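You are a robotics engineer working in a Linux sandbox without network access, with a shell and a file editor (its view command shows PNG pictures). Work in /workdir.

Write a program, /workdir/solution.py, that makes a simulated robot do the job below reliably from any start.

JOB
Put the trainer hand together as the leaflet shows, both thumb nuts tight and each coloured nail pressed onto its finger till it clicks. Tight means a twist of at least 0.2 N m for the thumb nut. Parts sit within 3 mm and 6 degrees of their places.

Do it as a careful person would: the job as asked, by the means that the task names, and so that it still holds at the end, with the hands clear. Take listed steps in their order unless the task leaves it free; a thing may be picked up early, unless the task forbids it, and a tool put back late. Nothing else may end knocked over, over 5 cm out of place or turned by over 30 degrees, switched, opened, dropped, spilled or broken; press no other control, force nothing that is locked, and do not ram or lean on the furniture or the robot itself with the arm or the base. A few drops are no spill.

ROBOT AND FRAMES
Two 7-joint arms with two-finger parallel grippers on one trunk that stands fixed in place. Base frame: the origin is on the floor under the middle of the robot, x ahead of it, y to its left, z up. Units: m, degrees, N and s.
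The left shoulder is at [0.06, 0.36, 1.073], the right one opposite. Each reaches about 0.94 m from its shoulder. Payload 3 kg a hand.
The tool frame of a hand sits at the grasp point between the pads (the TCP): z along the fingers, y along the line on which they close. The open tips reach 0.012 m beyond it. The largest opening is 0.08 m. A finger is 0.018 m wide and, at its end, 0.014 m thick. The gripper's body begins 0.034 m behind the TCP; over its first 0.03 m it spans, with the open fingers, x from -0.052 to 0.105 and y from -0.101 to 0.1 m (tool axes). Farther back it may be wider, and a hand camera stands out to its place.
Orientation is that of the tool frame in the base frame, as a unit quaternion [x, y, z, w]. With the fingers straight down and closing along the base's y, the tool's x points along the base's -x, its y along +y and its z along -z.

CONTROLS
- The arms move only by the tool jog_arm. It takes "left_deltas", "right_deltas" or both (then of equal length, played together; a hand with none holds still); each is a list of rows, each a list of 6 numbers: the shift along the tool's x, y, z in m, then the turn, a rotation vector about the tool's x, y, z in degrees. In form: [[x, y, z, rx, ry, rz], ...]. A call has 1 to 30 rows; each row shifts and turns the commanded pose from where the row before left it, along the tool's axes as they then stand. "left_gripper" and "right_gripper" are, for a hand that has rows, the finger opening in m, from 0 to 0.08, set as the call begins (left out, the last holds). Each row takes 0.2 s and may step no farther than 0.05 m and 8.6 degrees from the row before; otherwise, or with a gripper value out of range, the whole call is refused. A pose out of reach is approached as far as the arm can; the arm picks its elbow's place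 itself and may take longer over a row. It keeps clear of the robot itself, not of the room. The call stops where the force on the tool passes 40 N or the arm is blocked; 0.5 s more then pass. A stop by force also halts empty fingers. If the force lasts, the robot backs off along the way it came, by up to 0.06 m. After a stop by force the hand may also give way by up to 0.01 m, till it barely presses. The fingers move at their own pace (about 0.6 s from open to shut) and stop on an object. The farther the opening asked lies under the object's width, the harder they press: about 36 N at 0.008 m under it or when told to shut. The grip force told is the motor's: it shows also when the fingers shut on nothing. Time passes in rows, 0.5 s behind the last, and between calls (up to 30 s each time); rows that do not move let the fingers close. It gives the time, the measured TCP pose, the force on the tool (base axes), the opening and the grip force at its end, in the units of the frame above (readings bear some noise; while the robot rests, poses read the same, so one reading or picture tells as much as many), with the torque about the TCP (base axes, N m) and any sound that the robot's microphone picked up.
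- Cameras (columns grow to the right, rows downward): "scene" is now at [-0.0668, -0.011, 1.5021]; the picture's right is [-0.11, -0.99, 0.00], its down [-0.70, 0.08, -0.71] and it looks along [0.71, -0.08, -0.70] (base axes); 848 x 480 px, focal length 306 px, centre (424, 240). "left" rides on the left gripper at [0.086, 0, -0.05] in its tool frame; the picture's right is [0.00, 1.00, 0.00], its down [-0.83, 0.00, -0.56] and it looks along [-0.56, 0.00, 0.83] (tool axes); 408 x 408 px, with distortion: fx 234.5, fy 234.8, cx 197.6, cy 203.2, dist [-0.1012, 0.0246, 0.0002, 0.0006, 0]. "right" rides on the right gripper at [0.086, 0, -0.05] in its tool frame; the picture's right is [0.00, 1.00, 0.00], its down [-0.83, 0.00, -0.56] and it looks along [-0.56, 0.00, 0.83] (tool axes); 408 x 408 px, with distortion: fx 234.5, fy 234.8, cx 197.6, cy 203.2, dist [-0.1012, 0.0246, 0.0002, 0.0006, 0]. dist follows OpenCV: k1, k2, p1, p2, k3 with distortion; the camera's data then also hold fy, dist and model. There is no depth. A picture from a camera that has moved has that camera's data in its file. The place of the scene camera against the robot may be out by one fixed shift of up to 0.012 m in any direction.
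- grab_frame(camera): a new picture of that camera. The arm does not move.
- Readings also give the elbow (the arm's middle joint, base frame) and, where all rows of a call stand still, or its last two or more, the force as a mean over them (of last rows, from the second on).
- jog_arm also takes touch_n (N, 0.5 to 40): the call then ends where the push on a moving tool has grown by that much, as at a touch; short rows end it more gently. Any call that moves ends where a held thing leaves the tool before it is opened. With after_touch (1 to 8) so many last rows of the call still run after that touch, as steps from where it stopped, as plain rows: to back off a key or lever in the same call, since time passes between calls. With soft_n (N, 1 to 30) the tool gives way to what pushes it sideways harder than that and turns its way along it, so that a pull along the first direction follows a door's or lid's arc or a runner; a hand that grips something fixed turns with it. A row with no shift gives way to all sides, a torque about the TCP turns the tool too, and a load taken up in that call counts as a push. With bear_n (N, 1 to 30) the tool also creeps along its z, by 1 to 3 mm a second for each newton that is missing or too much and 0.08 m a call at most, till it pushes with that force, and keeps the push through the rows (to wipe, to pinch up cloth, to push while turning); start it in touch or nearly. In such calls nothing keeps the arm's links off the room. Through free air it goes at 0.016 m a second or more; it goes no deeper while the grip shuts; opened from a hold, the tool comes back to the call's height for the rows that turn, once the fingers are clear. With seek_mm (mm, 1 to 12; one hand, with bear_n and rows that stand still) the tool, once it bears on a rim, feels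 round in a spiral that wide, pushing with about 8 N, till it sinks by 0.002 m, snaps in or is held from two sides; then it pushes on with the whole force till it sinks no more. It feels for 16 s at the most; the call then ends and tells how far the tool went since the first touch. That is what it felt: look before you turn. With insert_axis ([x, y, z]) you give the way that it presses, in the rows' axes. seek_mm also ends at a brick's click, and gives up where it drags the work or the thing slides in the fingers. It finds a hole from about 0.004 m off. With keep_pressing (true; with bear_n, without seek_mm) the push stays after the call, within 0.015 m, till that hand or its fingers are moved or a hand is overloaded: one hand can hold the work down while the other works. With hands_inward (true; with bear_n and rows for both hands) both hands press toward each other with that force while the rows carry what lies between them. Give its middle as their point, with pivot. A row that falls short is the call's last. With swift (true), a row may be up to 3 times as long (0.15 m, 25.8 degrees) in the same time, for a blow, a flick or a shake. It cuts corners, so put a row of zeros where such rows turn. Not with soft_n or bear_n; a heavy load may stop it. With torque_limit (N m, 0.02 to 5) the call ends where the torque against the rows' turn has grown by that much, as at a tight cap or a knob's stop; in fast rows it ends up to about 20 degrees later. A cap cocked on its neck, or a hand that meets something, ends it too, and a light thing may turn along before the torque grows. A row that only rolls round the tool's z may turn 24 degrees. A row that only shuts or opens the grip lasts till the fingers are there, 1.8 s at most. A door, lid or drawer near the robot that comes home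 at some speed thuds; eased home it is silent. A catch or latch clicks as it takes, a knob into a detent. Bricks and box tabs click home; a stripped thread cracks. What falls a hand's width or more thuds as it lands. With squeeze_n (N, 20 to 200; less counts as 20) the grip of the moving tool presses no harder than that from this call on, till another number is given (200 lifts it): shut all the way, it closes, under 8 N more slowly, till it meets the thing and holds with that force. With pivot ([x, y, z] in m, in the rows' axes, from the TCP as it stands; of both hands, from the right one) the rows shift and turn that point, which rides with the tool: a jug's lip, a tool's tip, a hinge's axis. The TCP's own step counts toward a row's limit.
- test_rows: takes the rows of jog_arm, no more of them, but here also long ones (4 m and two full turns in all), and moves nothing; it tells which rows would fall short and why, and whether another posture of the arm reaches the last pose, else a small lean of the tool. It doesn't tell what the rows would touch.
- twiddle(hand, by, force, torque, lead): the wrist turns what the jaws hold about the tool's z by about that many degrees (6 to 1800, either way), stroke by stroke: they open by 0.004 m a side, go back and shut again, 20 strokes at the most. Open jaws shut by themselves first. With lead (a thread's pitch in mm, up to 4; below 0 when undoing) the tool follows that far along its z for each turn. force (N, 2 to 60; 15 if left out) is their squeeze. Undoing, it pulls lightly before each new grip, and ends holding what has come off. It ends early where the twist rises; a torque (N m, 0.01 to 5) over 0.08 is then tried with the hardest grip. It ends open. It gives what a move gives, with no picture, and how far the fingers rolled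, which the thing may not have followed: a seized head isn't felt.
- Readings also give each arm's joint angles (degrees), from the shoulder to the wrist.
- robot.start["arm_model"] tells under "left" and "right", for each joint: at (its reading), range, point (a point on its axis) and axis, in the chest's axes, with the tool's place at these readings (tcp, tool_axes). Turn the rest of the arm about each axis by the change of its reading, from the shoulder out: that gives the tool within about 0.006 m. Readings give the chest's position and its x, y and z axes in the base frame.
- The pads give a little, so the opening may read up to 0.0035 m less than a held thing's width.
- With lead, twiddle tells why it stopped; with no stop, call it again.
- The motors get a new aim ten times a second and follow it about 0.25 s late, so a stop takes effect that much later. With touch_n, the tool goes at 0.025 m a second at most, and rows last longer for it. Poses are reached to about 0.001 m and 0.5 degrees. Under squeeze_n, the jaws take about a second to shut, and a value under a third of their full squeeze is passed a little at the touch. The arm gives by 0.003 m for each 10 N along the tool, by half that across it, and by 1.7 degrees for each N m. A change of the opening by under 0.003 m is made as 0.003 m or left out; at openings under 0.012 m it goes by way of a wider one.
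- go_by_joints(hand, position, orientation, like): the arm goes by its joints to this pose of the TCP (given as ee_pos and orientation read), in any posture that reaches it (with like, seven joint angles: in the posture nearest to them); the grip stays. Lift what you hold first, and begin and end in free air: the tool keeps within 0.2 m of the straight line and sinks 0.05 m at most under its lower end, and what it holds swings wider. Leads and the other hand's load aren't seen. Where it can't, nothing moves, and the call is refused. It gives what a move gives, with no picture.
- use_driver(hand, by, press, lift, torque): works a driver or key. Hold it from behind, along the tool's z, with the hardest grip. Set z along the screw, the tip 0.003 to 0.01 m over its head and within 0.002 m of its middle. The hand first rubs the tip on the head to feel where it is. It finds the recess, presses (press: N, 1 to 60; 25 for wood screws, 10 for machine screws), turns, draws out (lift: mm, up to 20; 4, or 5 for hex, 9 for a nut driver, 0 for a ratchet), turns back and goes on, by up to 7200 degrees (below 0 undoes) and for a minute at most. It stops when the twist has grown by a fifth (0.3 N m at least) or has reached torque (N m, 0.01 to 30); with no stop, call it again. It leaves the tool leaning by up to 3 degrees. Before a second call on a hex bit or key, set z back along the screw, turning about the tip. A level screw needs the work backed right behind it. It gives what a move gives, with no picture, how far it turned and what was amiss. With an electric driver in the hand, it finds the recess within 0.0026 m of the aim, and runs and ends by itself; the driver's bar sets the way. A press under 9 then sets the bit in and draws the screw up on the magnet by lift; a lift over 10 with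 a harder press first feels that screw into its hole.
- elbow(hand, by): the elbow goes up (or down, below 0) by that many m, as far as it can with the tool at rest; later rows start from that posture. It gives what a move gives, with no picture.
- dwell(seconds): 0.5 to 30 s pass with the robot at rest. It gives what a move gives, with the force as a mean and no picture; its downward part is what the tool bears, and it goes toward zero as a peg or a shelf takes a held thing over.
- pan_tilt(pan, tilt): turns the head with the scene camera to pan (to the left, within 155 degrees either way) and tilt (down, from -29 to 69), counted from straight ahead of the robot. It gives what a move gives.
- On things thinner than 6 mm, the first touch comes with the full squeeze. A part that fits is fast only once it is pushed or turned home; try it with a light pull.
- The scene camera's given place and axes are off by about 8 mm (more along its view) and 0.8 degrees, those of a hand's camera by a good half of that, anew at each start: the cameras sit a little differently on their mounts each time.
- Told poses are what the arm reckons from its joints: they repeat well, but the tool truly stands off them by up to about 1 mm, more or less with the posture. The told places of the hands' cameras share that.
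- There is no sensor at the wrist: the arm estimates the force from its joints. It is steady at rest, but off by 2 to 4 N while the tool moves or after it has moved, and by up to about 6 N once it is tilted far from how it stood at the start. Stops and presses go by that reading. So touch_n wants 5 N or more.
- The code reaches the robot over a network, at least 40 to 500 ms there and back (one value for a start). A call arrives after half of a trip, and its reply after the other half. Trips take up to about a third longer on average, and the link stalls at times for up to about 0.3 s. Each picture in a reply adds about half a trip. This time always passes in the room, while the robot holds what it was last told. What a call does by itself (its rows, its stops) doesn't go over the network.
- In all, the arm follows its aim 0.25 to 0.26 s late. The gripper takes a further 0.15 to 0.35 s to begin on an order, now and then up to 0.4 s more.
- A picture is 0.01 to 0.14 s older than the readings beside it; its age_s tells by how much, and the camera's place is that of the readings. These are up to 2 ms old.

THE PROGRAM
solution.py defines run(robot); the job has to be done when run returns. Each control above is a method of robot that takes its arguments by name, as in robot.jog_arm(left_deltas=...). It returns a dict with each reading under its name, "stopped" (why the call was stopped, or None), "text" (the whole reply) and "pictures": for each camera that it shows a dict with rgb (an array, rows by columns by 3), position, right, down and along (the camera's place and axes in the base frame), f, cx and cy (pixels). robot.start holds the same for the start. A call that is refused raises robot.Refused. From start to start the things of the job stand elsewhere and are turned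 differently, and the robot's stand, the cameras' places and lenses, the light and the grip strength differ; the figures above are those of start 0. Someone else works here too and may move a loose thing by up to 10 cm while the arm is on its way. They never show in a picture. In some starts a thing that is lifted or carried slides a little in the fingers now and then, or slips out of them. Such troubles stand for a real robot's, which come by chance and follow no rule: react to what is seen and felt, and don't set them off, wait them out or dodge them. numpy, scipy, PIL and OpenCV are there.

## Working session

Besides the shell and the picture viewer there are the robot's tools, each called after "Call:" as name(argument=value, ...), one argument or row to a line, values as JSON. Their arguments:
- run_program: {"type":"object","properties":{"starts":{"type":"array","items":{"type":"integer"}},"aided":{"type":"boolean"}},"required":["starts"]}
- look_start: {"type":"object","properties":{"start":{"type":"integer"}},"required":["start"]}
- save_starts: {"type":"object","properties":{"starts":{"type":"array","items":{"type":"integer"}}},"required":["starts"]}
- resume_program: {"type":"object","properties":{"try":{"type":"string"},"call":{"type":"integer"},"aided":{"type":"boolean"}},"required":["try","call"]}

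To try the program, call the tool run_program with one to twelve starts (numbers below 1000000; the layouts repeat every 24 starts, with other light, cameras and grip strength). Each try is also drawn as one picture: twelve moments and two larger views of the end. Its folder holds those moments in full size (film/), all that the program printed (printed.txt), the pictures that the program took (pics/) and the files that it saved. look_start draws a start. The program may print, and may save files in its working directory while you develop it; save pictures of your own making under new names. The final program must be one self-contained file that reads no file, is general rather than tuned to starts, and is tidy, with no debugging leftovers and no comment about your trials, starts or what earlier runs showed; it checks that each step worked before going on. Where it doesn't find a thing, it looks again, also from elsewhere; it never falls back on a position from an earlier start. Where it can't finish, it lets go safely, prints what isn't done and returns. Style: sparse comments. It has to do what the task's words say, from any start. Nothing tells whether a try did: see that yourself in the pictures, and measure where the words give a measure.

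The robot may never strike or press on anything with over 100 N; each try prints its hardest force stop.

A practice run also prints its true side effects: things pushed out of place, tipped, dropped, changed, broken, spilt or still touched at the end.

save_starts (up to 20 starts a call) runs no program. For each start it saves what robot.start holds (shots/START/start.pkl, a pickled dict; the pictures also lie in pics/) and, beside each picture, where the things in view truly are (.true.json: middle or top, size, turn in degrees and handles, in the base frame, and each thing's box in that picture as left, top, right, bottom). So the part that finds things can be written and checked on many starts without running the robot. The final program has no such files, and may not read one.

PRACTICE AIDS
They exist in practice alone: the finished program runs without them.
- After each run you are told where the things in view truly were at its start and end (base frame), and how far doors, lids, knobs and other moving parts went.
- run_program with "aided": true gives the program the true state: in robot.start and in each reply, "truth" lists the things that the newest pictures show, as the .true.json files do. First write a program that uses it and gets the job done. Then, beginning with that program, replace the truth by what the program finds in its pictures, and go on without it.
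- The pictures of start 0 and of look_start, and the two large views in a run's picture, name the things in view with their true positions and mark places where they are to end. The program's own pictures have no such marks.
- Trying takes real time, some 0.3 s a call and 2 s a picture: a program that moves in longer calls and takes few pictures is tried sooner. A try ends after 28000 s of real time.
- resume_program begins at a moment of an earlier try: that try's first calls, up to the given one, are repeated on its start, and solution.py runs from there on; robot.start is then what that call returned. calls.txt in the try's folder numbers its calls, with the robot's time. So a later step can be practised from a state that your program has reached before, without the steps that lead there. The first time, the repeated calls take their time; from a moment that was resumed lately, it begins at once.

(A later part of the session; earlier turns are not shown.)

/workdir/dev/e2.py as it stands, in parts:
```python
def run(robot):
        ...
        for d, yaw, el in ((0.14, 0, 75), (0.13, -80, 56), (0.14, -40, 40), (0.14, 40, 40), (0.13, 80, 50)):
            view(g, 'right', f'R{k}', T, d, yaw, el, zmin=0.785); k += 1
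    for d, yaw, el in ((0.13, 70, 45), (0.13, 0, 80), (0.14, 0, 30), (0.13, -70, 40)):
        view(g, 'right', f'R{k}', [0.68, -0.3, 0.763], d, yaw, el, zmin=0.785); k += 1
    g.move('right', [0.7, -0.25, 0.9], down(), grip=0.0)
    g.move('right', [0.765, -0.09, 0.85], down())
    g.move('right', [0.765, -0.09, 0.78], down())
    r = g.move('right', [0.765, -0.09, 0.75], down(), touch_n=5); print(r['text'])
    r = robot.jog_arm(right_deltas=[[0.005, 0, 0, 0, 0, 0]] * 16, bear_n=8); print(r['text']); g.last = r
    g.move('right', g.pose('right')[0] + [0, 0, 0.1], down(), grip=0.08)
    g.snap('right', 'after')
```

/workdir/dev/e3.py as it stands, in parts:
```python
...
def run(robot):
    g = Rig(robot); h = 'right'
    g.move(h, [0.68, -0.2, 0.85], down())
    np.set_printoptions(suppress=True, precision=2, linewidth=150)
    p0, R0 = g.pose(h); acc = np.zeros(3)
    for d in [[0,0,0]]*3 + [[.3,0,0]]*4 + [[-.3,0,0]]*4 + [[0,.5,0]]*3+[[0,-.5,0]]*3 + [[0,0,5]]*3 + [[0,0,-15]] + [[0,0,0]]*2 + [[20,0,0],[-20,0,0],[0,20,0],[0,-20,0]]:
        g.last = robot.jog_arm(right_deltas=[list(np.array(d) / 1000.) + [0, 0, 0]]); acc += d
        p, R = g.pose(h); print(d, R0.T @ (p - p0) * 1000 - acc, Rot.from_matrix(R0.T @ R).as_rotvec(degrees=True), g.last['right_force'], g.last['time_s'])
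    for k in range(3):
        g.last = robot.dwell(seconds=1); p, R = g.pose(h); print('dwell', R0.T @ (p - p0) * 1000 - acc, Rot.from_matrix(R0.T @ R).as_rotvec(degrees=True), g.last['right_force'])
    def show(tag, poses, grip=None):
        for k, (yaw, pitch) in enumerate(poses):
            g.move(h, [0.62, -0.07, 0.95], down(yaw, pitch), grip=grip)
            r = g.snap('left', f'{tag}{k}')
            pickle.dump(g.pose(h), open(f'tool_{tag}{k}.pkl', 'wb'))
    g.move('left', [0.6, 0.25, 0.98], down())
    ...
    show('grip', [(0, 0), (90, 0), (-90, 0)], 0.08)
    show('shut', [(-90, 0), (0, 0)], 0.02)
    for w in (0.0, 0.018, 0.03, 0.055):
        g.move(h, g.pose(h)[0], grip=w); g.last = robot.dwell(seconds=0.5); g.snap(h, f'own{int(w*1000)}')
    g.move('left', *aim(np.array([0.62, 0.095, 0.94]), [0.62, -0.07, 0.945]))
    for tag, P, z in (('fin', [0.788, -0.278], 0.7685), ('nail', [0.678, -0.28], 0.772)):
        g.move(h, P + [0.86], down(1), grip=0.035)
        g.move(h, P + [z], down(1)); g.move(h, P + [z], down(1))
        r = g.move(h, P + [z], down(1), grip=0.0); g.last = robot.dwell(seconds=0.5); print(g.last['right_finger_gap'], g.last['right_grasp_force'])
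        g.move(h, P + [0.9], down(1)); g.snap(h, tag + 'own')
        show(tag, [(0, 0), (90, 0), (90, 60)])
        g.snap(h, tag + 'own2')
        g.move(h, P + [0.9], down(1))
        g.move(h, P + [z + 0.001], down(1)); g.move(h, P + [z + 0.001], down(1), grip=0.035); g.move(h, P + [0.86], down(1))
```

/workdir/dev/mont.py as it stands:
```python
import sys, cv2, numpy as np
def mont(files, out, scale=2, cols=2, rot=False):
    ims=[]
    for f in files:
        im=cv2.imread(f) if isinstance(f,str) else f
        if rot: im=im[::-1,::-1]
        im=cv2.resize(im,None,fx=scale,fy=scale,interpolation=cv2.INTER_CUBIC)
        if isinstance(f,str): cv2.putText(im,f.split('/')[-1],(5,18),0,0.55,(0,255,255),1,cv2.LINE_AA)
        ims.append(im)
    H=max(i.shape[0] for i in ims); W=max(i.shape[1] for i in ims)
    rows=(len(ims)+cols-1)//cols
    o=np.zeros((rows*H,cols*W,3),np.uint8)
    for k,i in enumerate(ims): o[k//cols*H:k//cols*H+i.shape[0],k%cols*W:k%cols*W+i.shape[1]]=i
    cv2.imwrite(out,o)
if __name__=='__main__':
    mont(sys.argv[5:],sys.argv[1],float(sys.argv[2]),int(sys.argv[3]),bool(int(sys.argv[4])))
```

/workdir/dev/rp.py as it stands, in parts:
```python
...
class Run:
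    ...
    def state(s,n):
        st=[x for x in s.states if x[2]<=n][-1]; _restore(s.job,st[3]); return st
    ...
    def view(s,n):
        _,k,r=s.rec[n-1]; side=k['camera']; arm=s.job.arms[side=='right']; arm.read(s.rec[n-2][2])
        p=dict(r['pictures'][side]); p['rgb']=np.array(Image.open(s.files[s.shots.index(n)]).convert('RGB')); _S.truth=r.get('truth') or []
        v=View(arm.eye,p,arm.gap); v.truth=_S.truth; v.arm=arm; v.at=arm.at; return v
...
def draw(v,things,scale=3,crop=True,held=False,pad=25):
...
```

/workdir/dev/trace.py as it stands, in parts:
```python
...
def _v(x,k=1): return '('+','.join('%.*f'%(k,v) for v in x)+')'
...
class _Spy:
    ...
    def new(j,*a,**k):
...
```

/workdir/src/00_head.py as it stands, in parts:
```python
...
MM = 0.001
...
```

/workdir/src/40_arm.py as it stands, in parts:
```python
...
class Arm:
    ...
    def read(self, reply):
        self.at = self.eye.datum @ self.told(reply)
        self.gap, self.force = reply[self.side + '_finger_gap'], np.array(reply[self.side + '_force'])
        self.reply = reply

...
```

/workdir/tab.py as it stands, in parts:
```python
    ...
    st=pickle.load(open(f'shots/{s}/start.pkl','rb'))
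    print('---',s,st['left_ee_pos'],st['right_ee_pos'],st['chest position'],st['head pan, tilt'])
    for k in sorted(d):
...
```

```bash
cd /workdir; cat dev/rp.py dev/hist.py dev/t10.py dev/t11.py dev/only.py dev/sub.py; ls runs | tail -12
```

```text
# helpers to load a traced run
import pickle, glob, sys, time, json, os
src=''.join(open(f).read() for f in sorted(glob.glob('/workdir/src/*.py')))
exec(compile(src,'src','exec'))
_t=open('/workdir/dev/trace.py').read()
exec(_t[:_t.index('class _S:')]); exec(_t[_t.index('def _v(x'):_t.index('class _Spy')]); exec(_t[_t.index('def _restore'):_t.index('_run=run')])
class _S: truth=[]
sys.path.insert(0,'/workdir/dev')
from mont import mont
from PIL import Image
np.set_printoptions(suppress=True,linewidth=200)
def true_pose(t):
    extra=-90 if ('finger' in t['name'] or t['name']=='trainer thumb' or 'nail' in t['name']) else 0
    return pose(t['centre'])@turn(Z,t['yaw']+extra)@flat(*_ORIG[t['name']])
class Run:
    def __init__(s,name):
        s.dir=glob.glob(f'/workdir/runs/{name}')[0]; d=pickle.load(open(s.dir+'/rec.pkl','rb')); s.rec=d['rec']; s.states=d['states']; s.start=d['start']; s.job=Job(s)
        s.shots=[i+1 for i,(n,k,r) in enumerate(s.rec) if n=='grab_frame']
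        s.files=[f for f in sorted(glob.glob(s.dir+'/pics/*.png'),key=lambda f:int(os.path.basename(f).split('_')[0])) if not os.path.basename(f).startswith('000')]
        s.files=s.files[len(s.files)-len(s.shots):]
    def state(s,n):
        st=[x for x in s.states if x[2]<=n][-1]; _restore(s.job,st[3]); return st
    def part(s,name): return next(p for p in s.job.scene.parts if p.name==name)
    def view(s,n):
        _,k,r=s.rec[n-1]; side=k['camera']; arm=s.job.arms[side=='right']; arm.read(s.rec[n-2][2])
        p=dict(r['pictures'][side]); p['rgb']=np.array(Image.open(s.files[s.shots.index(n)]).convert('RGB')); _S.truth=r.get('truth') or []
        v=View(arm.eye,p,arm.gap); v.truth=_S.truth; v.arm=arm; v.at=arm.at; return v
    def shots_after(s,n,k): return [i for i in s.shots if i>n][:k]
def draw(v,things,scale=3,crop=True,held=False,pad=25):
    im=cv2.resize(np.clip(v.rgb,0,255).astype(np.uint8)[...,::-1].copy(),None,fx=scale,fy=scale,interpolation=cv2.INTER_CUBIC); allp=[]
    for shape,T,*col in things:
        M=inv(v.eye.on_tool@v.eye.mount if held else v.camera)@T
        p,_,rim=outline(v,shape,M,1.5)
        if not len(p): continue
        uv=v.pixels(put(M,p)); allp.append(uv)
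        for q in uv: cv2.circle(im,tuple(np.round(((q+.5)*scale-.5)*8).astype(int).tolist()),5,col[0] if col else (0,255,0),-1,cv2.LINE_AA,3)
    if crop and allp:
        a=np.vstack(allp); lo=np.clip(a.min(0)-pad,0,400).astype(int)*scale; hi=np.clip(a.max(0)+pad,8,408).astype(int)*scale
        im=im[lo[1]:max(hi[1],lo[1]+9),lo[0]:max(hi[0],lo[0]+9)]
    return im
def seat_errors(truth):
    b=[t for t in truth if t['name']=='trainer hand base']
    if not b: return {}
    B=true_pose(b[0]); out={}
    for p in Scene().parts:
        for t in truth:
            if _SH.get(t['name']) is p.shape:
                c=put(inv(B@p.seat),t['centre'])+np.array(_ORIG[t['name']])*MM
                if np.linalg.norm(c[:2])<.012 and abs(c[2])<.012:
                    dy=wrap(heading((inv(B@p.seat)@true_pose(t))[:3,0])); dy=0 if p.shape is NUT else wrap(2*dy)/2 if p.shape is CUFF else dy
                    out[p.name]=(c/MM,dy,t['tilt'])
    return out
exec(open('/workdir/dev/rp.py').read())
r=Run(sys.argv[1]); names=sys.argv[2:]; last={}
for n in r.shots:
    e=seat_errors(r.rec[n-1][2].get('truth') or []); s=''
    for k,(c,dy,t) in e.items():
        if names and not any(k.startswith(a) for a in names): continue
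        v=np.r_[c,dy,t]
        if abs(c[2])<5 and (k not in last or np.abs(v-last[k]).max()>1.6): s+=' %s%s y%.0f t%d;'%(k.replace(' finger',''),_v(c,0),dy,t); last[k]=v
    if s: print(n,s)
# planner test on surveyed scenes (cached)
exec(open('/workdir/dev/off.py').read())
import os
def scene_of(n):
    f=f'/workdir/tmp/scene{n}.pkl'
    if not os.path.exists(f):
        d,arms,views,truth,sc=surveyed(n)
        for p in sc.parts:
            t=match(p,truth)
            if t is not None and t['tilt']<3: p.T=true_pose(t)
        pickle.dump((sc.edge,sc.base,[T for s,T in sc.boards],[p.T for p in sc.parts]),open(f,'wb'))
    d,arms,views,truth=load(n); sc=Scene(); sc.edge,sc.base,b,ts=pickle.load(open(f,'rb')); sc.boards=list(zip(BOARDS,b))
    for p,T in zip(sc.parts,ts): p.T=T
    return sc,[arms['left'],arms['right']]
def desc(h):
    G=h.G; return '%s G(%s) lean %.0f roll %.0f play %.0f room %.1f c%.1f'%(h.arm.side[0],','.join('%.0f'%v for v in G[:3,3]/MM),lean(h.part.T@G),np.degrees(np.arcsin(G[2,1])),(h.opening-h.width)/MM,h.room/MM,h.cost)
if __name__=='__main__':
  for n in [int(a) for a in sys.argv[1:]] or STARTS:
    sc,arms=scene_of(n); t0=time.time(); sh=base_shift(sc,arms); sc.base=pose(sh)@sc.base
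    print('==',n,'shift',(sh/MM).round()[:2],'stud stretch',[round(min(a.stance(pose(put(sc.base,np.array([0,y,75])*MM))@DOWN)[0] for a in arms),3) for y in (0,56)],'%.1fs'%(time.time()-t0))
    for p in sc.parts:
        t0=time.time(); rel=Relief(sc.things(p)); opts=[holds(a,p,rel) for a in arms]
        plans=[r for r in (best_release(o,sc.base,rel) for o in opts) if r]
        if plans:
            h,r=min(plans,key=lambda x:x[1].cost)
            if r.cost>7 or len(sys.argv)==2: print('  %-13s'%p.name,desc(h),'| lean %.0f lift %.1f play %.0f total %.1f'%(lean(sc.base@r.goal@h.G),(r.goal[2,3]-p.seat[2,3])/MM,r.play/MM,r.cost),'%.1fs'%(time.time()-t0))
        else: print('  %-13s'%p.name,'NO DIRECT up %.2f'%p.T[2,2],[len(o) for o in opts],[desc(o[0]) for o in opts if o] or ['skew %d '%k+desc(o[0]) for k in (20,-20,40,-40) for o in [holds(arms[int(p.centre[1]<0)],p,rel,k)] if o])
        p.mounted=True
# plan-view pictures of cached scenes after base shift
import sys
args=sys.argv[1:]; sys.argv=sys.argv[:1]
__name__='x'
exec(open('/workdir/dev/t10.py').read())
ims=[]
for n in map(int,args):
    sc,arms=scene_of(n); old=sc.base; sh=base_shift(sc,arms); sc.base=pose(sh)@sc.base
    rel=Relief(sc.things()); H=rel.layers[0]
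    im=cv2.applyColorMap(np.clip((H-.735)/.06*255,0,255).astype(np.uint8),cv2.COLORMAP_TURBO)
    ring=np.rint((put(old,BASE.extras[0].corners)[:,1::-1]-Relief.ORIGIN[::-1])/MM).astype(np.int32); cv2.polylines(im,[cv2.convexHull(ring)],True,(255,255,255))
    ys=np.arange(1600); xs=np.rint((np.polyval(sc.edge,ys*MM-.8)-.35)/MM).astype(int); im[xs,ys]=255
    im=np.ascontiguousarray(im[::-1,::-1])
    for p in sc.parts:
        if p.T is not None:
            c=(p.centre[:2]-Relief.ORIGIN)/MM; cv2.putText(im,p.name[:3],(int(1600-c[1]),int(800-c[0])),0,.45,(255,255,255),1,cv2.LINE_AA)
    im=im[170:620,280:1320].copy(); cv2.putText(im,str(n),(5,20),0,.7,(255,255,255),2); ims.append(im)
mont(ims,'/workdir/tmp/plan.png',1,2 if len(ims)>2 else 1)
_asm=Job.assemble
def _short(j):
    j.scene.steps=j.scene.steps[:2]; _asm(j)
Job.assemble=_short
import os; os.chdir('/workdir')
def sub(f,a,b,n=1):
    s=open(f).read(); assert s.count(a)>=1,(f,a); assert n==0 or s.count(a)==1,('many',f,a); open(f,'w').write(s.replace(a,b))
def block(f,a,b,new):
    s=open(f).read(); i=s.index(a); j=s.index(b,i+1) if b else len(s); open(f,'w').write(s[:i]+new+s[j:])
017_start5
017_start7
017_start8
018_start2
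019_start13
019_start2
020_start10
020_start13
020_start17
020_start19
020_start2
020_start7
```

```bash
cd /workdir && grep -v "track_base\|grasp\| place \|bring" runs/020_start7/trace.txt | cut -c1-190 | awk 'NR>0' | grep -n "" | sed -n '1,200p' | grep -i "nail\|cuff\|hand_over\|!!\|put_down\|ring" | head -120
```

```text
47: 195   356 mount ring finger
48: 199   362  inspect ring finger True score0.80 n393 area1369 err(-1.7,0.0,-1.2) yaw-0.7 tilt 1/0 at(773,-168,746) gap0.36
49: 199   362 mount !! Lost the jaws cannot get at the ring finger
50: 199   362 mount ring finger
51: 203   367  inspect ring finger True score0.80 n390 area1375 err(-1.8,0.0,-1.2) yaw-0.7 tilt 1/0 at(773,-168,746) gap0.35
52: 203   367   pick ring finger r G(25,-1,18) lean8/8 open28 room0.4 c21.0 unsquare
53: 209   378   put_down ring finger r G(25,-1,18) lean8/8 open28 room0.4 c21.0 unsquare
54: 214   390   put_down at(690,-250,755)
55: 219   396  inspect ring finger True score0.89 n405 area1381 err(-1.0,-0.5,-0.7) yaw-0.0 tilt 1/0 at(691,-259,755) gap0.44
56: 219   396   pick ring finger r G(54,0,17) lean8/8 open12 room3.0 c2.7
59: 236   424  inspect ring finger True score0.83 n331 area1086 err(-1.0,0.2,-0.0) yaw-0.7 tilt 1/0 seat(1.1,0.3,1.1)
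67: 264   473 mount cuff
68: 268   479  inspect cuff False score0.00 n398 area-1872 true (596,373,750)t180
69: 276   488  inspect cuff True score0.75 n376 area1639 err(0.1,-0.1,-0.6) yaw0.1 tilt 180/180 at(596,373,749) gap0.43
70: 276   488   pick cuff l G(0,-0,5) lean0/180 open12 room2.2 c0.6
71: 282   499   hand_over 
73: 290   522   hand_over cuff r G(0,0,24) lean-1/0 open-28 room0.0 c3.5
74: 290   522   put_down cuff r G(0,0,24) lean-1/0 open-28 room0.0 c3.5
76: 296   540   put_down at(690,-225,758)
77: 300   544  inspect cuff True score0.90 n392 area1774 err(-1.4,-0.2,-0.9) yaw-0.6 tilt 8/8 at(686,-224,754) gap0.72
78: 304   550   pick cuff r G(1,0,28) lean1/8 open7 room11.6 c6.5
81: 321   579  inspect cuff True score0.86 n348 area1314 err(-0.8,-0.3,-0.6) yaw-0.3 tilt 1/0 seat(0.6,0.6,0.5)
108: 401  1040 mount purple nail
109: 405  1046  inspect purple nail False score0.00 n118 area-377 true (635,-369,763)t0
110: 413  1056  inspect purple nail True score0.91 n89 area305 err(-1.6,0.6,1.0) yaw0.2 tilt 2/0 at(633,-368,764) gap0.31
111: 413  1056   pick purple nail r G(2,0,8) lean2/0 open35 room8.0 c8.4 unsquare
112: 420  1071   pick !! Trouble the jaws shut badly on the purple nail
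114: 425  1078  inspect purple nail True score0.86 n54 area266 err(-0.4,1.0,0.3) yaw7.6 tilt 29/31 at(640,-358,758) gap0.03
115: 425  1078   pick purple nail r G(-17,0,8) lean27/53 open12 room0.6 c11.2
116: 431  1089   put_down purple nail r G(-17,0,8) lean27/53 open12 room0.6 c11.2
117: 436  1102   put_down at(710,150,750)
118: 443  1115  inspect purple nail True score0.86 n120 area281 err(0.3,-0.2,0.6) yaw-0.2 tilt 1/0 at(711,151,751) gap0.24
119: 448  1121   pick purple nail l G(2,0,13) lean1/0 open12 room1.3 c4.7
124: 467  1161  inspect purple nail True score0.85 n121 area263 err(-0.4,0.2,0.5) yaw0.5 tilt 2/0 seat(1.3,0.7,2.1)
125: 467  1161 mount blue nail
126: 472  1170  inspect blue nail False score0.00 n118 area-376 
127: 480  1178  inspect blue nail True score0.95 n98 area331  at(627,-422,764) gap0.30
128: 480  1178   pick blue nail r G(2,0,8) lean2/0 open35 room7.9 c8.1 unsquare
129: 487  1190   pick !! Trouble the jaws shut badly on the blue nail
131: 492  1196  inspect blue nail True score0.93 n95 area332  at(627,-425,763) gap0.30
132: 496  1202   pick blue nail r G(15,2,12) lean16/17 open12 room1.1 c15.1
137: 515  1244  inspect blue nail True score0.90 n118 area248  seat(1.0,1.3,1.3)
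138: 515  1244 mount teal nail
139: 519  1250  inspect teal nail False score0.00 n118 area-375 true (660,-291,756)t90
140: 527  1260  inspect teal nail True score0.62 n112 area228 err(-0.4,-0.6,1.6) yaw95.0 tilt 29/90 at(659,-292,757) gap0.14
141: 527  1260   pick teal nail r G(14,2,12) lean19/11 open4 room0.4 c18.5
142: 529  1265   pick !! Trouble the teal nail has moved
144: 534  1272  inspect teal nail True score0.59 n115 area222 err(-0.4,-0.4,1.7) yaw94.3 tilt 31/90 at(659,-291,757) gap0.13
145: 534  1272   pick teal nail r G(15,3,10) lean12/22 open7 room2.4 c18.0
146: 536  1276   pick !! Trouble the teal nail has moved
148: 541  1285  inspect teal nail True score0.62 n114 area227 err(-0.1,-0.5,1.1) yaw94.6 tilt 31/90 at(660,-291,757) gap0.13
149: 541  1285   pick teal nail r G(14,2,10) lean13/18 open4 room0.3 c19.6
150: 543  1290   pick !! Trouble the teal nail has moved
152: 548  1297  inspect teal nail True score0.59 n115 area221 err(-0.1,-0.4,1.3) yaw94.2 tilt 30/90 at(660,-291,757) gap0.12
153: 548  1297   pick teal nail r G(15,3,10) lean12/22 open7 room2.2 c19.9
154: 550  1301   pick !! Trouble the teal nail has moved
156: 555  1309  inspect teal nail True score0.60 n115 area224 err(-0.3,-0.4,1.4) yaw94.3 tilt 30/90 at(660,-291,757) gap0.12
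157: 555  1309   pick teal nail r G(16,3,10) lean14/27 open4 room0.7 c20.0
158: 557  1313   pick !! Trouble the teal nail has moved
160: 562  1320  inspect teal nail True score0.59 n115 area222 err(-0.2,-0.5,1.3) yaw95.1 tilt 31/90 at(660,-291,757) gap0.12
161: 562  1320   pick teal nail r G(15,3,10) lean12/22 open7 room2.4 c20.5
162: 564  1324   pick !! Trouble the teal nail has moved
164: 569  1332  inspect teal nail True score0.60 n115 area220 err(-0.2,-0.4,1.3) yaw94.9 tilt 29/90 at(660,-291,757) gap0.13
165: 569  1332   pick teal nail r G(15,2,12) lean18/17 open4 room0.7 c18.2
166: 571  1336   pick !! Trouble the teal nail has moved
168: 576  1344  inspect teal nail True score0.62 n115 area223 err(-0.4,-0.4,1.7) yaw94.4 tilt 29/90 at(659,-291,757) gap0.13
169: 576  1344   pick teal nail r G(14,2,12) lean19/11 open4 room0.4 c20.2
170: 578  1349   pick !! Trouble the teal nail has moved
172: 583  1357  inspect teal nail True score0.61 n115 area219 err(-0.4,-0.6,1.4) yaw95.2 tilt 31/90 at(659,-292,757) gap0.12
173: 583  1357   pick teal nail r G(15,3,10) lean11/22 open12 room2.7 c19.6
174: 585  1361   pick !! Trouble the teal nail has moved
176: 586  1363 mount red nail
177: 590  1368  inspect red nail False score0.00 n116 area-376 true (623,-475,763)t0
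178: 598  1377  inspect red nail True score0.94 n117 area331 err(-1.8,0.7,1.5) yaw-0.5 tilt 0/0 at(621,-474,764) gap0.27
179: 598  1377   pick red nail r G(2,0,13) lean0/0 open12 room21.9 c2.3
184: 617  1416  inspect red nail True score0.90 n120 area292 err(-0.7,0.0,0.5) yaw0.7 tilt 2/0 seat(1.4,0.6,2.0)
185: 617  1416 mount yellow nail
186: 621  1422  inspect yellow nail False score0.00 n116 area-377 true (642,-320,763)t0
187: 629  1431  inspect yellow nail True score0.94 n118 area343 err(-1.4,0.5,1.1) yaw-0.2 tilt 1/0 at(641,-319,764) gap0.27
188: 629  1431   pick yellow nail r G(2,0,13) lean1/0 open7 room1.4 c6.2
193: 647  1465  inspect yellow nail True score0.92 n120 area319 err(-2.1,0.1,1.3) yaw0.1 tilt 2/0 seat(1.6,1.4,2.4)
194: 647  1465 mount teal nail
195: 651  1470  inspect teal nail True score0.63 n115 area223 err(0.4,-0.7,1.6) yaw94.8 tilt 30/90 at(659,-292,757) gap0.13
196: 651  1470   pick teal nail r G(14,3,11) lean12/18 open7 room2.1 c20.0
197: 653  1475   pick !! Trouble the teal nail has moved
199: 658  1482  inspect teal nail True score0.62 n114 area222 err(0.2,-0.7,1.8) yaw94.7 tilt 31/90 at(659,-292,758) gap0.17
200: 658  1482   pick teal nail r G(15,2,12) lean20/17 open4 room0.5 c20.2
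```

```bash
cd /workdir && cut -c1-200 runs/020_start7/trace.txt | sed -n '1,46p'; ls runs/020_start7 runs/020_start7/film
```

```text
  11    19  calibrate True score0.72 mount(-5.0,-7.9,4.5) err(1.1,-0.0,0.0) yaw0.5 tilt 0/0
  28    51  calibrate True score0.80 mount(5.7,2.2,3.0) err(0.4,0.0,-0.0) yaw0.2 tilt 0/0
  36    96   ~ jog_arm {'touch_n': 6} row 10 (right hand): touch  F (-1,0,0) z12.0 gap0.0 []
  37    97  feel_table 0.4
  37    97  calibrate True score0.80 mount(5.8,2.1,3.3) err(0.4,0.0,-0.0) yaw0.2 tilt 0/0
  40   106   ~ jog_arm {'touch_n': 6} row 10 (left hand): touch  F (0,-0,-1) z12.8 gap0.0 []
  41   107  feel_table -0.4
  41   107  calibrate True score0.72 mount(-5.0,-7.5,4.1) err(1.1,-0.0,-0.0) yaw0.6 tilt 0/0
  41   107 survey edge (0.001,0.556) missing [] shift (-55,10,0)
  46   117  track_base True score0.80 n777 err(0.2,-0.1,-0.1) yaw0.2 tilt 0/0
  47   121  grasp look score0.80 n777 corr(-0.7,0.4,-0.0)
  50   126  grasp gap10.1 F(1,-1,0)
  58   137  track_base True score0.81 n782 err(-0.6,-0.1,-0.0) yaw-0.2 tilt 0/0
  58   137 draw_base_near rest (0,0,0)
  58   137 mount cushion
  63   147  inspect cushion True score0.90 n448 area5196 err(-0.4,0.2,-0.4) yaw-0.2 tilt 0/0 at(820,152,759) gap0.04
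  67   152   track_base True score0.75 n796 err(0.3,-0.0,0.0) yaw0.1 tilt 0/0
  67   152   pick cushion l G(0,35,16) lean8/8 open12 room8.3 c3.9
  69   155    grasp look score0.86 n309 corr(-0.3,-0.0,0.1)
  72   161    grasp gap52.6 F(-1,-1,-1)
  73   162   place lift12.0 lean7 play6 c10.1
  76   167    look_in_hand score0.70 n279 moved(-0.0,0.9,-1.6)(0.8,0.2,-0.1) err(0.4,-0.1,-1.3) yaw0.1 tilt 1/0
  78   173    thread True off(0.5,-0.2,0.4) F(0,0,0) | hover base 0.77 n92 err(0.7,-0.5,0.0) yaw0.7 tilt 0/0
  84   180   track_base True score0.66 n293 err(0.2,-0.2,-0.0) yaw0.2 tilt 0/0
  84   180  inspect cushion True score0.91 n408 area4556 err(-0.4,-0.5,-0.8) yaw0.4 tilt 0/0 seat(0.4,-0.5,1.0)
  84   180 mount palm
  88   185  inspect palm True score0.80 n530 area7858 err(-0.7,-0.1,-0.6) yaw-0.3 tilt 0/0 at(818,241,765) gap0.43
  88   185   pick palm l G(0,49,17) lean15/15 open12 room3.8 c1.9
  90   188    grasp look score0.79 n494 corr(0.2,0.1,-0.1)
  93   193    grasp gap51.5 F(0,-0,2)
  94   195   place lift0.5 lean15 play6 c3.7
  97   200    look_in_hand score0.94 n236 moved(0.4,-0.7,-0.9)(-0.0,-0.5,-0.1) err(-0.1,0.5,-0.7) yaw0.3 tilt 1/1
  99   206    thread True off(0.4,0.5,-0.4) F(-1,-2,-1) | hover base 0.77 n24 err(0.6,0.6,-0.0) yaw-0.2 tilt 0/0
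 106   215   track_base True score0.65 n399 err(0.5,-0.0,-0.1) yaw0.2 tilt 0/0
 106   215  inspect palm True score0.86 n479 area7256 err(0.4,-0.0,-0.9) yaw0.4 tilt 1/0 seat(0.5,-0.4,0.7)
 106   215 mount thumb
 111   224  inspect thumb True score0.83 n350 area1268 err(-1.0,0.1,-0.3) yaw-0.0 tilt 1/0 at(742,-363,761) gap0.36
 115   231   track_base True score0.80 n1205 err(-0.5,-0.2,0.1) yaw-0.1 tilt 0/0
 115   231   pick thumb r G(32,0,16) lean1/0 open12 room9.6 c2.1
 117   237    grasp look score0.78 n196 corr(0.7,-0.5,0.1)
 120   242    grasp gap19.8 F(0,2,2)
 121   244   place lift2.0 lean3 play6 c2.5
 124   250    look_in_hand score0.79 n119 moved(-0.8,0.3,0.3)(-0.0,-1.0,-0.2) err(-0.0,-1.0,0.9) yaw-0.2 tilt 4/4
 126   254    thread True off(0.9,-0.3,-0.3) F(-0,0,-1) | hover base 0.74 n444 err(0.3,-0.3,0.2) yaw0.0 tilt 0/0
 132   262   track_base True score0.74 n779 err(-0.3,0.2,0.0) yaw-0.0 tilt 0/0
 132   262  inspect thumb True score0.77 n318 area1026 err(-1.0,-0.5,0.4) yaw-0.3 tilt 1/0 seat(0.6,0.5,1.5)
runs/020_start7:
calls.txt
film
film.png
pics
printed.txt
rec.pkl
solution.py
trace.txt

runs/020_start7/film:
00_0s.png
01_41s.png
02_121s.png
03_173s.png
04_271s.png
05_373s.png
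06_574s.png
07_933s.png
08_1168s.png
09_1372s.png
10_1697s.png
11_1886s.png
```

View /workdir/runs/020_start7/film.png

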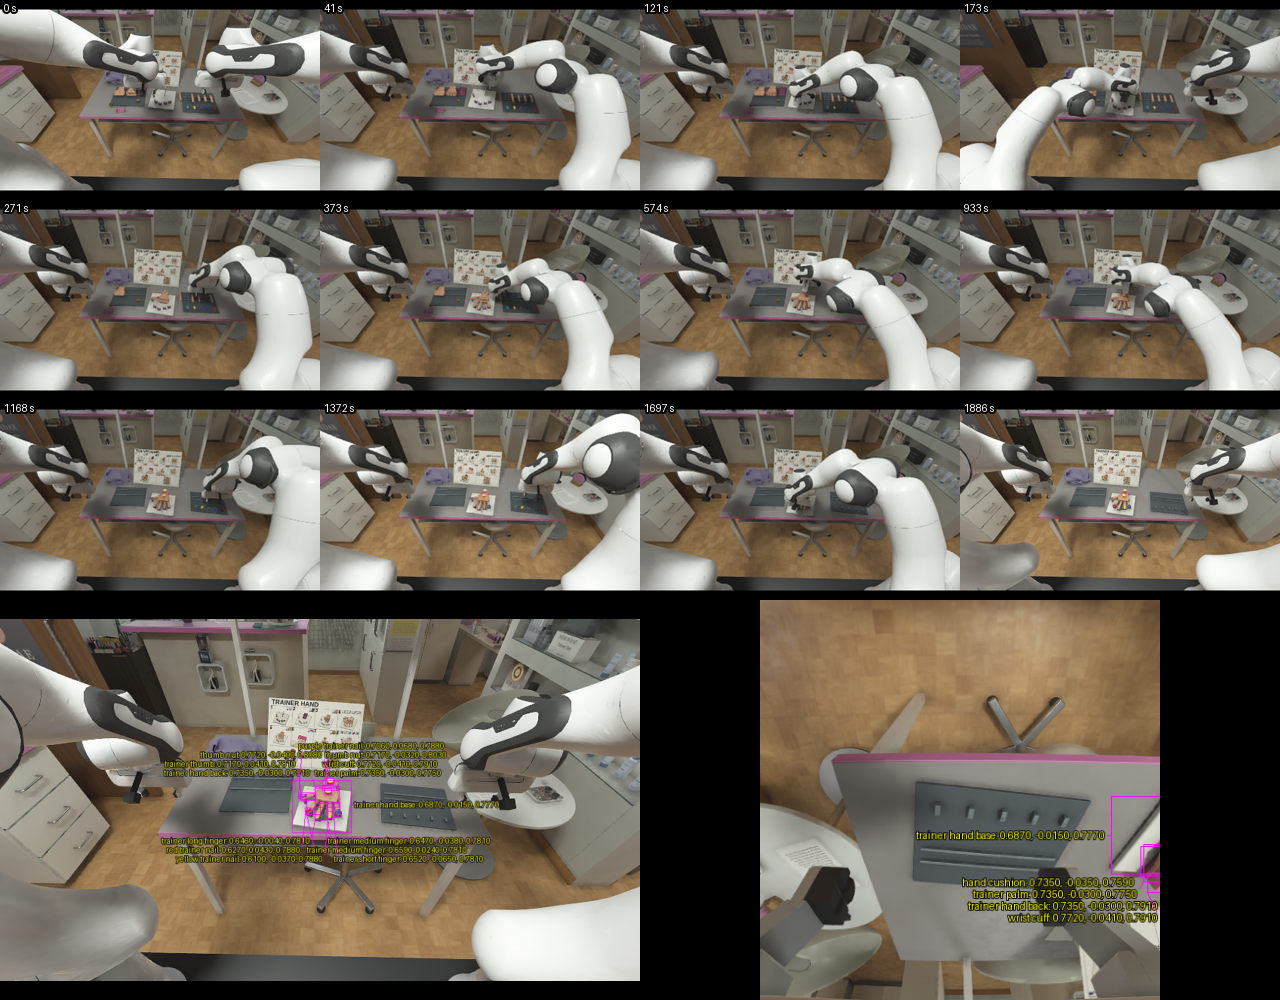

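```bash
cd /workdir && cat runs/020_start7/printed.txt | tail -20; cut -c1-200 runs/020_start7/trace.txt | sed -n '47,125p' | grep -n "~\|mount\|pick\|!!" | head -70; python3 -c "
from PIL import Image
import glob
fs=sorted(glob.glob('runs/020_start7/film/*.png'))
ims=[Image.open(f) for f in fs]; print(ims[0].size)
W,H=ims[0].size
crop=[im.crop((int(W*.28),int(H*.38),int(W*.78),int(H*.68))).resize((640,int(640*(H*.3)/(W*.5)))) for im in ims]
m=Image.new('RGB',(1280,crop[0].size[1]*6))
for i,c in enumerate(crop): m.paste(c,((i%2)*640,(i//2)*c.size[1]))
m.save('tmp/m.png')
"
```

```text
the jaws shut badly on the purple nail
the jaws shut badly on the blue nail
the teal nail has moved
the teal nail has moved
the teal nail has moved
the teal nail has moved
the teal nail has moved
the teal nail has moved
the teal nail has moved
the teal nail has moved
the teal nail has moved
the teal nail has moved
the teal nail has moved
the teal nail has moved
the teal nail has moved
the jaws shut badly on the teal nail
there is no room to put the teal nail down
the teal nail is nowhere to be seen
Not done: teal nail
sim 1886 s, cpu 136 s, calls 816
1: 132   262 mount little finger
3: 136   268   pick little finger r G(31,0,16) lean1/0 open12 room9.9 c0.7
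11: 153   293 mount middle finger
13: 157   297   pick middle finger r G(46,0,16) lean1/0 open12 room10.2 c0.7
21: 174   323 mount index finger
23: 178   329   pick index finger r G(54,0,17) lean8/8 open12 room4.2 c2.7
31: 195   356 mount ring finger
33: 199   362  bring !! Lost the jaws cannot get at the ring finger
34: 199   362 mount !! Lost the jaws cannot get at the ring finger
35: 199   362 mount ring finger
37: 203   367   pick ring finger r G(25,-1,18) lean8/8 open28 room0.4 c21.0 unsquare
43: 219   396   pick ring finger r G(54,0,17) lean8/8 open12 room3.0 c2.7
51: 236   424 mount back
54: 245   440   pick back l G(0,49,15) lean15/15 open12 room1.8 c2.5
59: 256   464     ~ jog_arm {'touch_n': 7} row 12 (left hand): touch  F (-0,-0,2) z60.0 gap51.5 []
63: 264   473 mount cuff
66: 276   488   pick cuff l G(0,-0,5) lean0/180 open12 room2.2 c0.6
73: 293   536    ~ jog_arm {'touch_n': 7} row 5 (right hand): touch  F (-1,1,1) z33.3 gap27.0 []
77: 304   550   pick cuff r G(1,0,28) lean1/8 open7 room11.6 c6.5
(640, 400)
```

View /workdir/tmp/m.png

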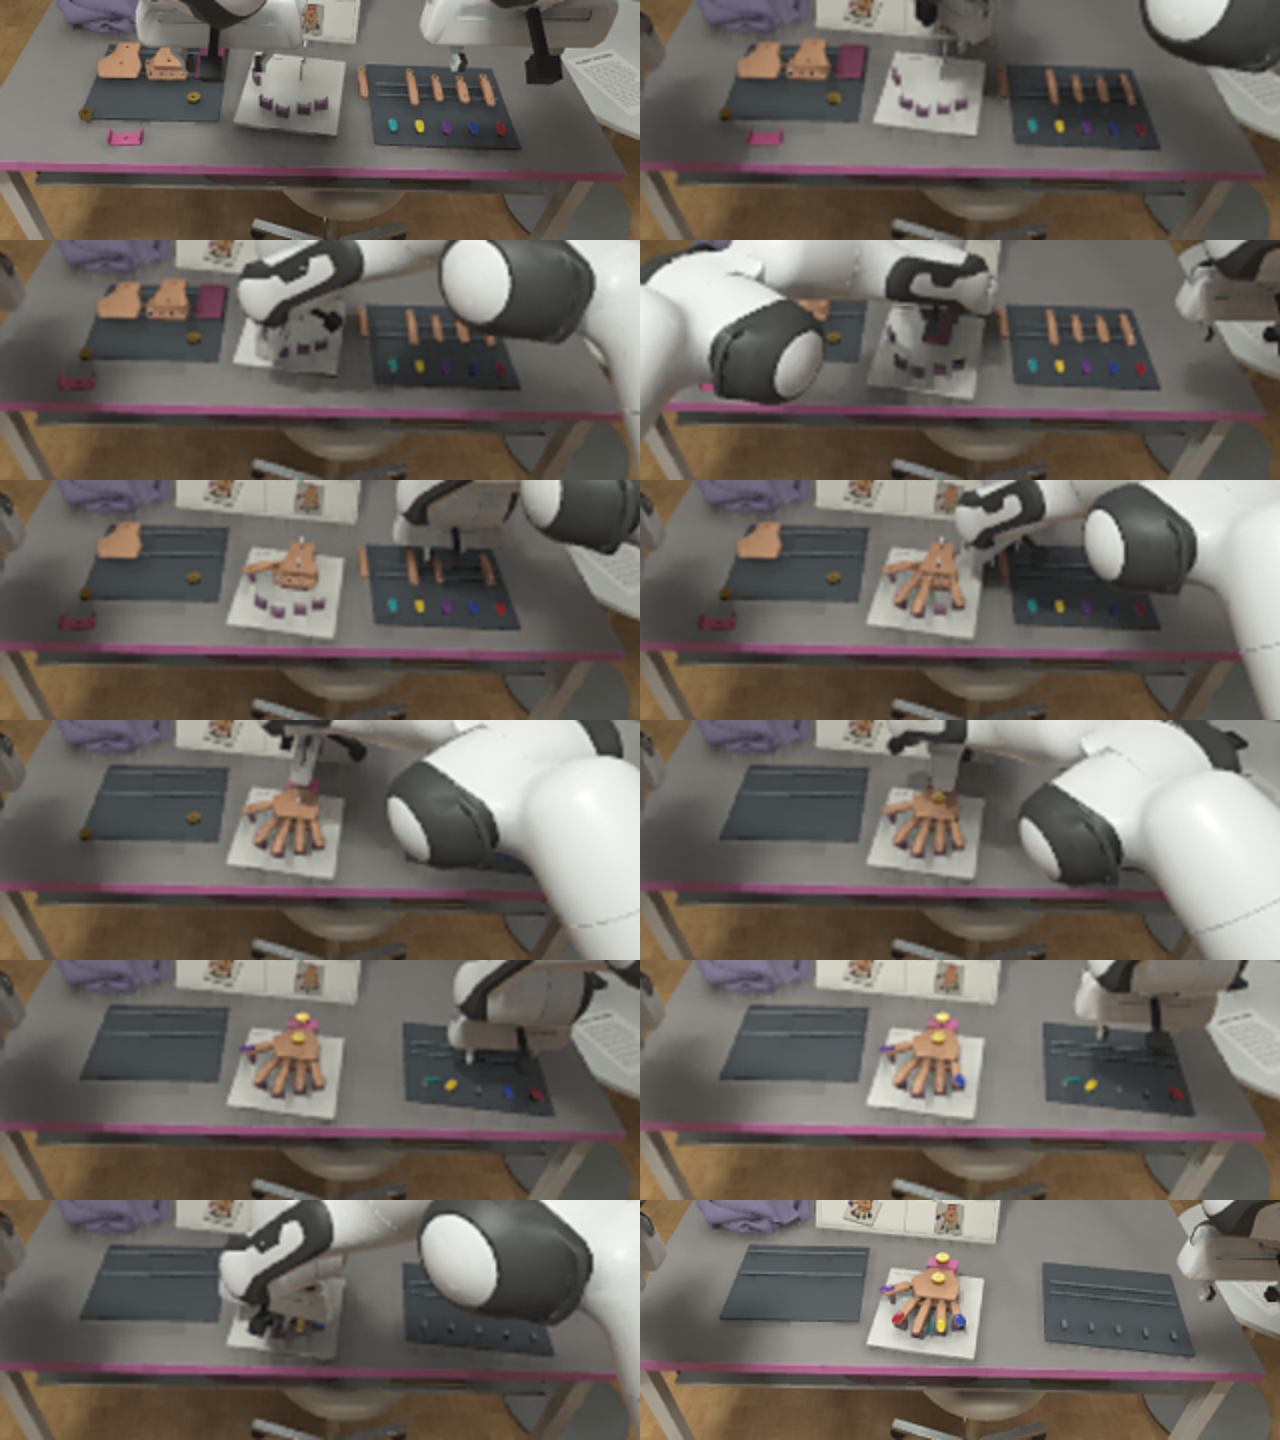

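```bash
cd /workdir && cat > /tmp/a.py <<'E'
exec(open('/workdir/dev/rp.py').read())
r=Run('020_start7')
ims=[]
for n in [s for s in r.shots if 196<=s<=232][:9]:
    r.state(n); v=r.view(n); sc=r.job.scene
    im=draw(v,[sc.boards[1]],scale=1,crop=False); cv2.putText(im,str(n),(5,20),0,.7,(255,255,255),2); ims.append(im)
    print(n,[(t['name'],_v(np.array(t['centre'])/MM,0),t['tilt']) for t in v.truth if 'nail' in t['name']])
mont(ims,'/workdir/tmp/m.png',1,3)
for i in range(203,222):
    nm,k,rep=r.rec[i-1]
    if nm!='grab_frame': print(i,nm,len(k.get('right_deltas',[])),k.get('right_gripper'),_v(np.array(rep['right_ee_pos'])/MM),_v(rep['right_force'],0),'%.1f'%(rep['right_finger_gap']/MM),rep.get('heard'))
E
python3 /tmp/a.py
```

```text
197 [('purple trainer nail', '(636,-310,763)', 0), ('red trainer nail', '(634,-410,763)', 0), ('teal trainer nail', '(639,-210,763)', 0), ('yellow trainer nail', '(638,-260,763)', 0)]
199 [('purple trainer nail', '(636,-310,763)', 0), ('red trainer nail', '(634,-410,763)', 0), ('teal trainer nail', '(639,-210,763)', 0), ('yellow trainer nail', '(638,-260,763)', 0)]
201 [('purple trainer nail', '(636,-310,763)', 0), ('red trainer nail', '(634,-410,763)', 0), ('teal trainer nail', '(639,-210,763)', 0), ('yellow trainer nail', '(638,-260,763)', 0)]
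203 [('purple trainer nail', '(636,-310,763)', 0), ('red trainer nail', '(634,-410,763)', 0), ('teal trainer nail', '(639,-210,763)', 0), ('yellow trainer nail', '(638,-260,763)', 0)]
205 [('purple trainer nail', '(636,-310,763)', 0), ('red trainer nail', '(634,-410,763)', 0), ('teal trainer nail', '(639,-210,763)', 0), ('yellow trainer nail', '(638,-260,763)', 0)]
217 [('purple trainer nail', '(637,-369,763)', 0), ('red trainer nail', '(622,-474,763)', 0), ('teal trainer nail', '(651,-275,763)', 0), ('yellow trainer nail', '(644,-320,763)', 0)]
219 [('purple trainer nail', '(637,-369,763)', 0), ('red trainer nail', '(622,-474,763)', 0), ('teal trainer nail', '(651,-275,763)', 0), ('yellow trainer nail', '(644,-320,763)', 0)]
221 [('purple trainer nail', '(637,-369,763)', 0), ('red trainer nail', '(622,-474,763)', 0), ('teal trainer nail', '(651,-275,763)', 0), ('yellow trainer nail', '(644,-320,763)', 0)]
228 [('purple trainer nail', '(635,-369,763)', 0), ('red trainer nail', '(621,-475,763)', 0), ('teal trainer nail', '(659,-290,756)', 90), ('yellow trainer nail', '(641,-320,763)', 0)]
204 jog_arm 6 0.0460880638228144 (782.2,-163.8,784.7) (-1,-0,0) 45.7 None
206 jog_arm 5 None (783.5,-165.8,765.3) (-1,0,-0) 45.7 None
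207 jog_arm 3 None (784.6,-167.6,757.1) (-1,1,1) 45.7 None
208 jog_arm 1 0.0 (785.2,-166.5,759.0) (0,2,3) 16.9 None
209 jog_arm 4 None (784.9,-167.3,771.7) (-1,1,-0) 16.9 None
210 jog_arm 1 None (784.9,-167.5,794.8) (-1,1,-1) 16.9 None
211 jog_arm 9 None (689.2,-237.3,781.0) (-0,1,0) 16.6 None
212 jog_arm 5 None (688.6,-238.1,766.9) (-0,0,2) 16.6 None
213 jog_arm 1 0.024099999999999996 (688.6,-238.1,766.9) (-0,-0,-0) 23.8 None
214 jog_arm 2 None (684.8,-237.4,790.9) (-0,0,-1) 23.8 None
215 jog_arm 1 None (684.6,-238.0,802.0) (-1,0,-1) 23.8 None
216 jog_arm 11 0.08 (711.3,-292.8,833.2) (-1,1,0) 79.9 None
218 jog_arm 2 0.08 (696.2,-212.3,832.3) (-0,-0,-0) 79.9 None
220 jog_arm 13 0.0297 (690.4,-276.9,792.1) (0,-1,-0) 29.2 None
```

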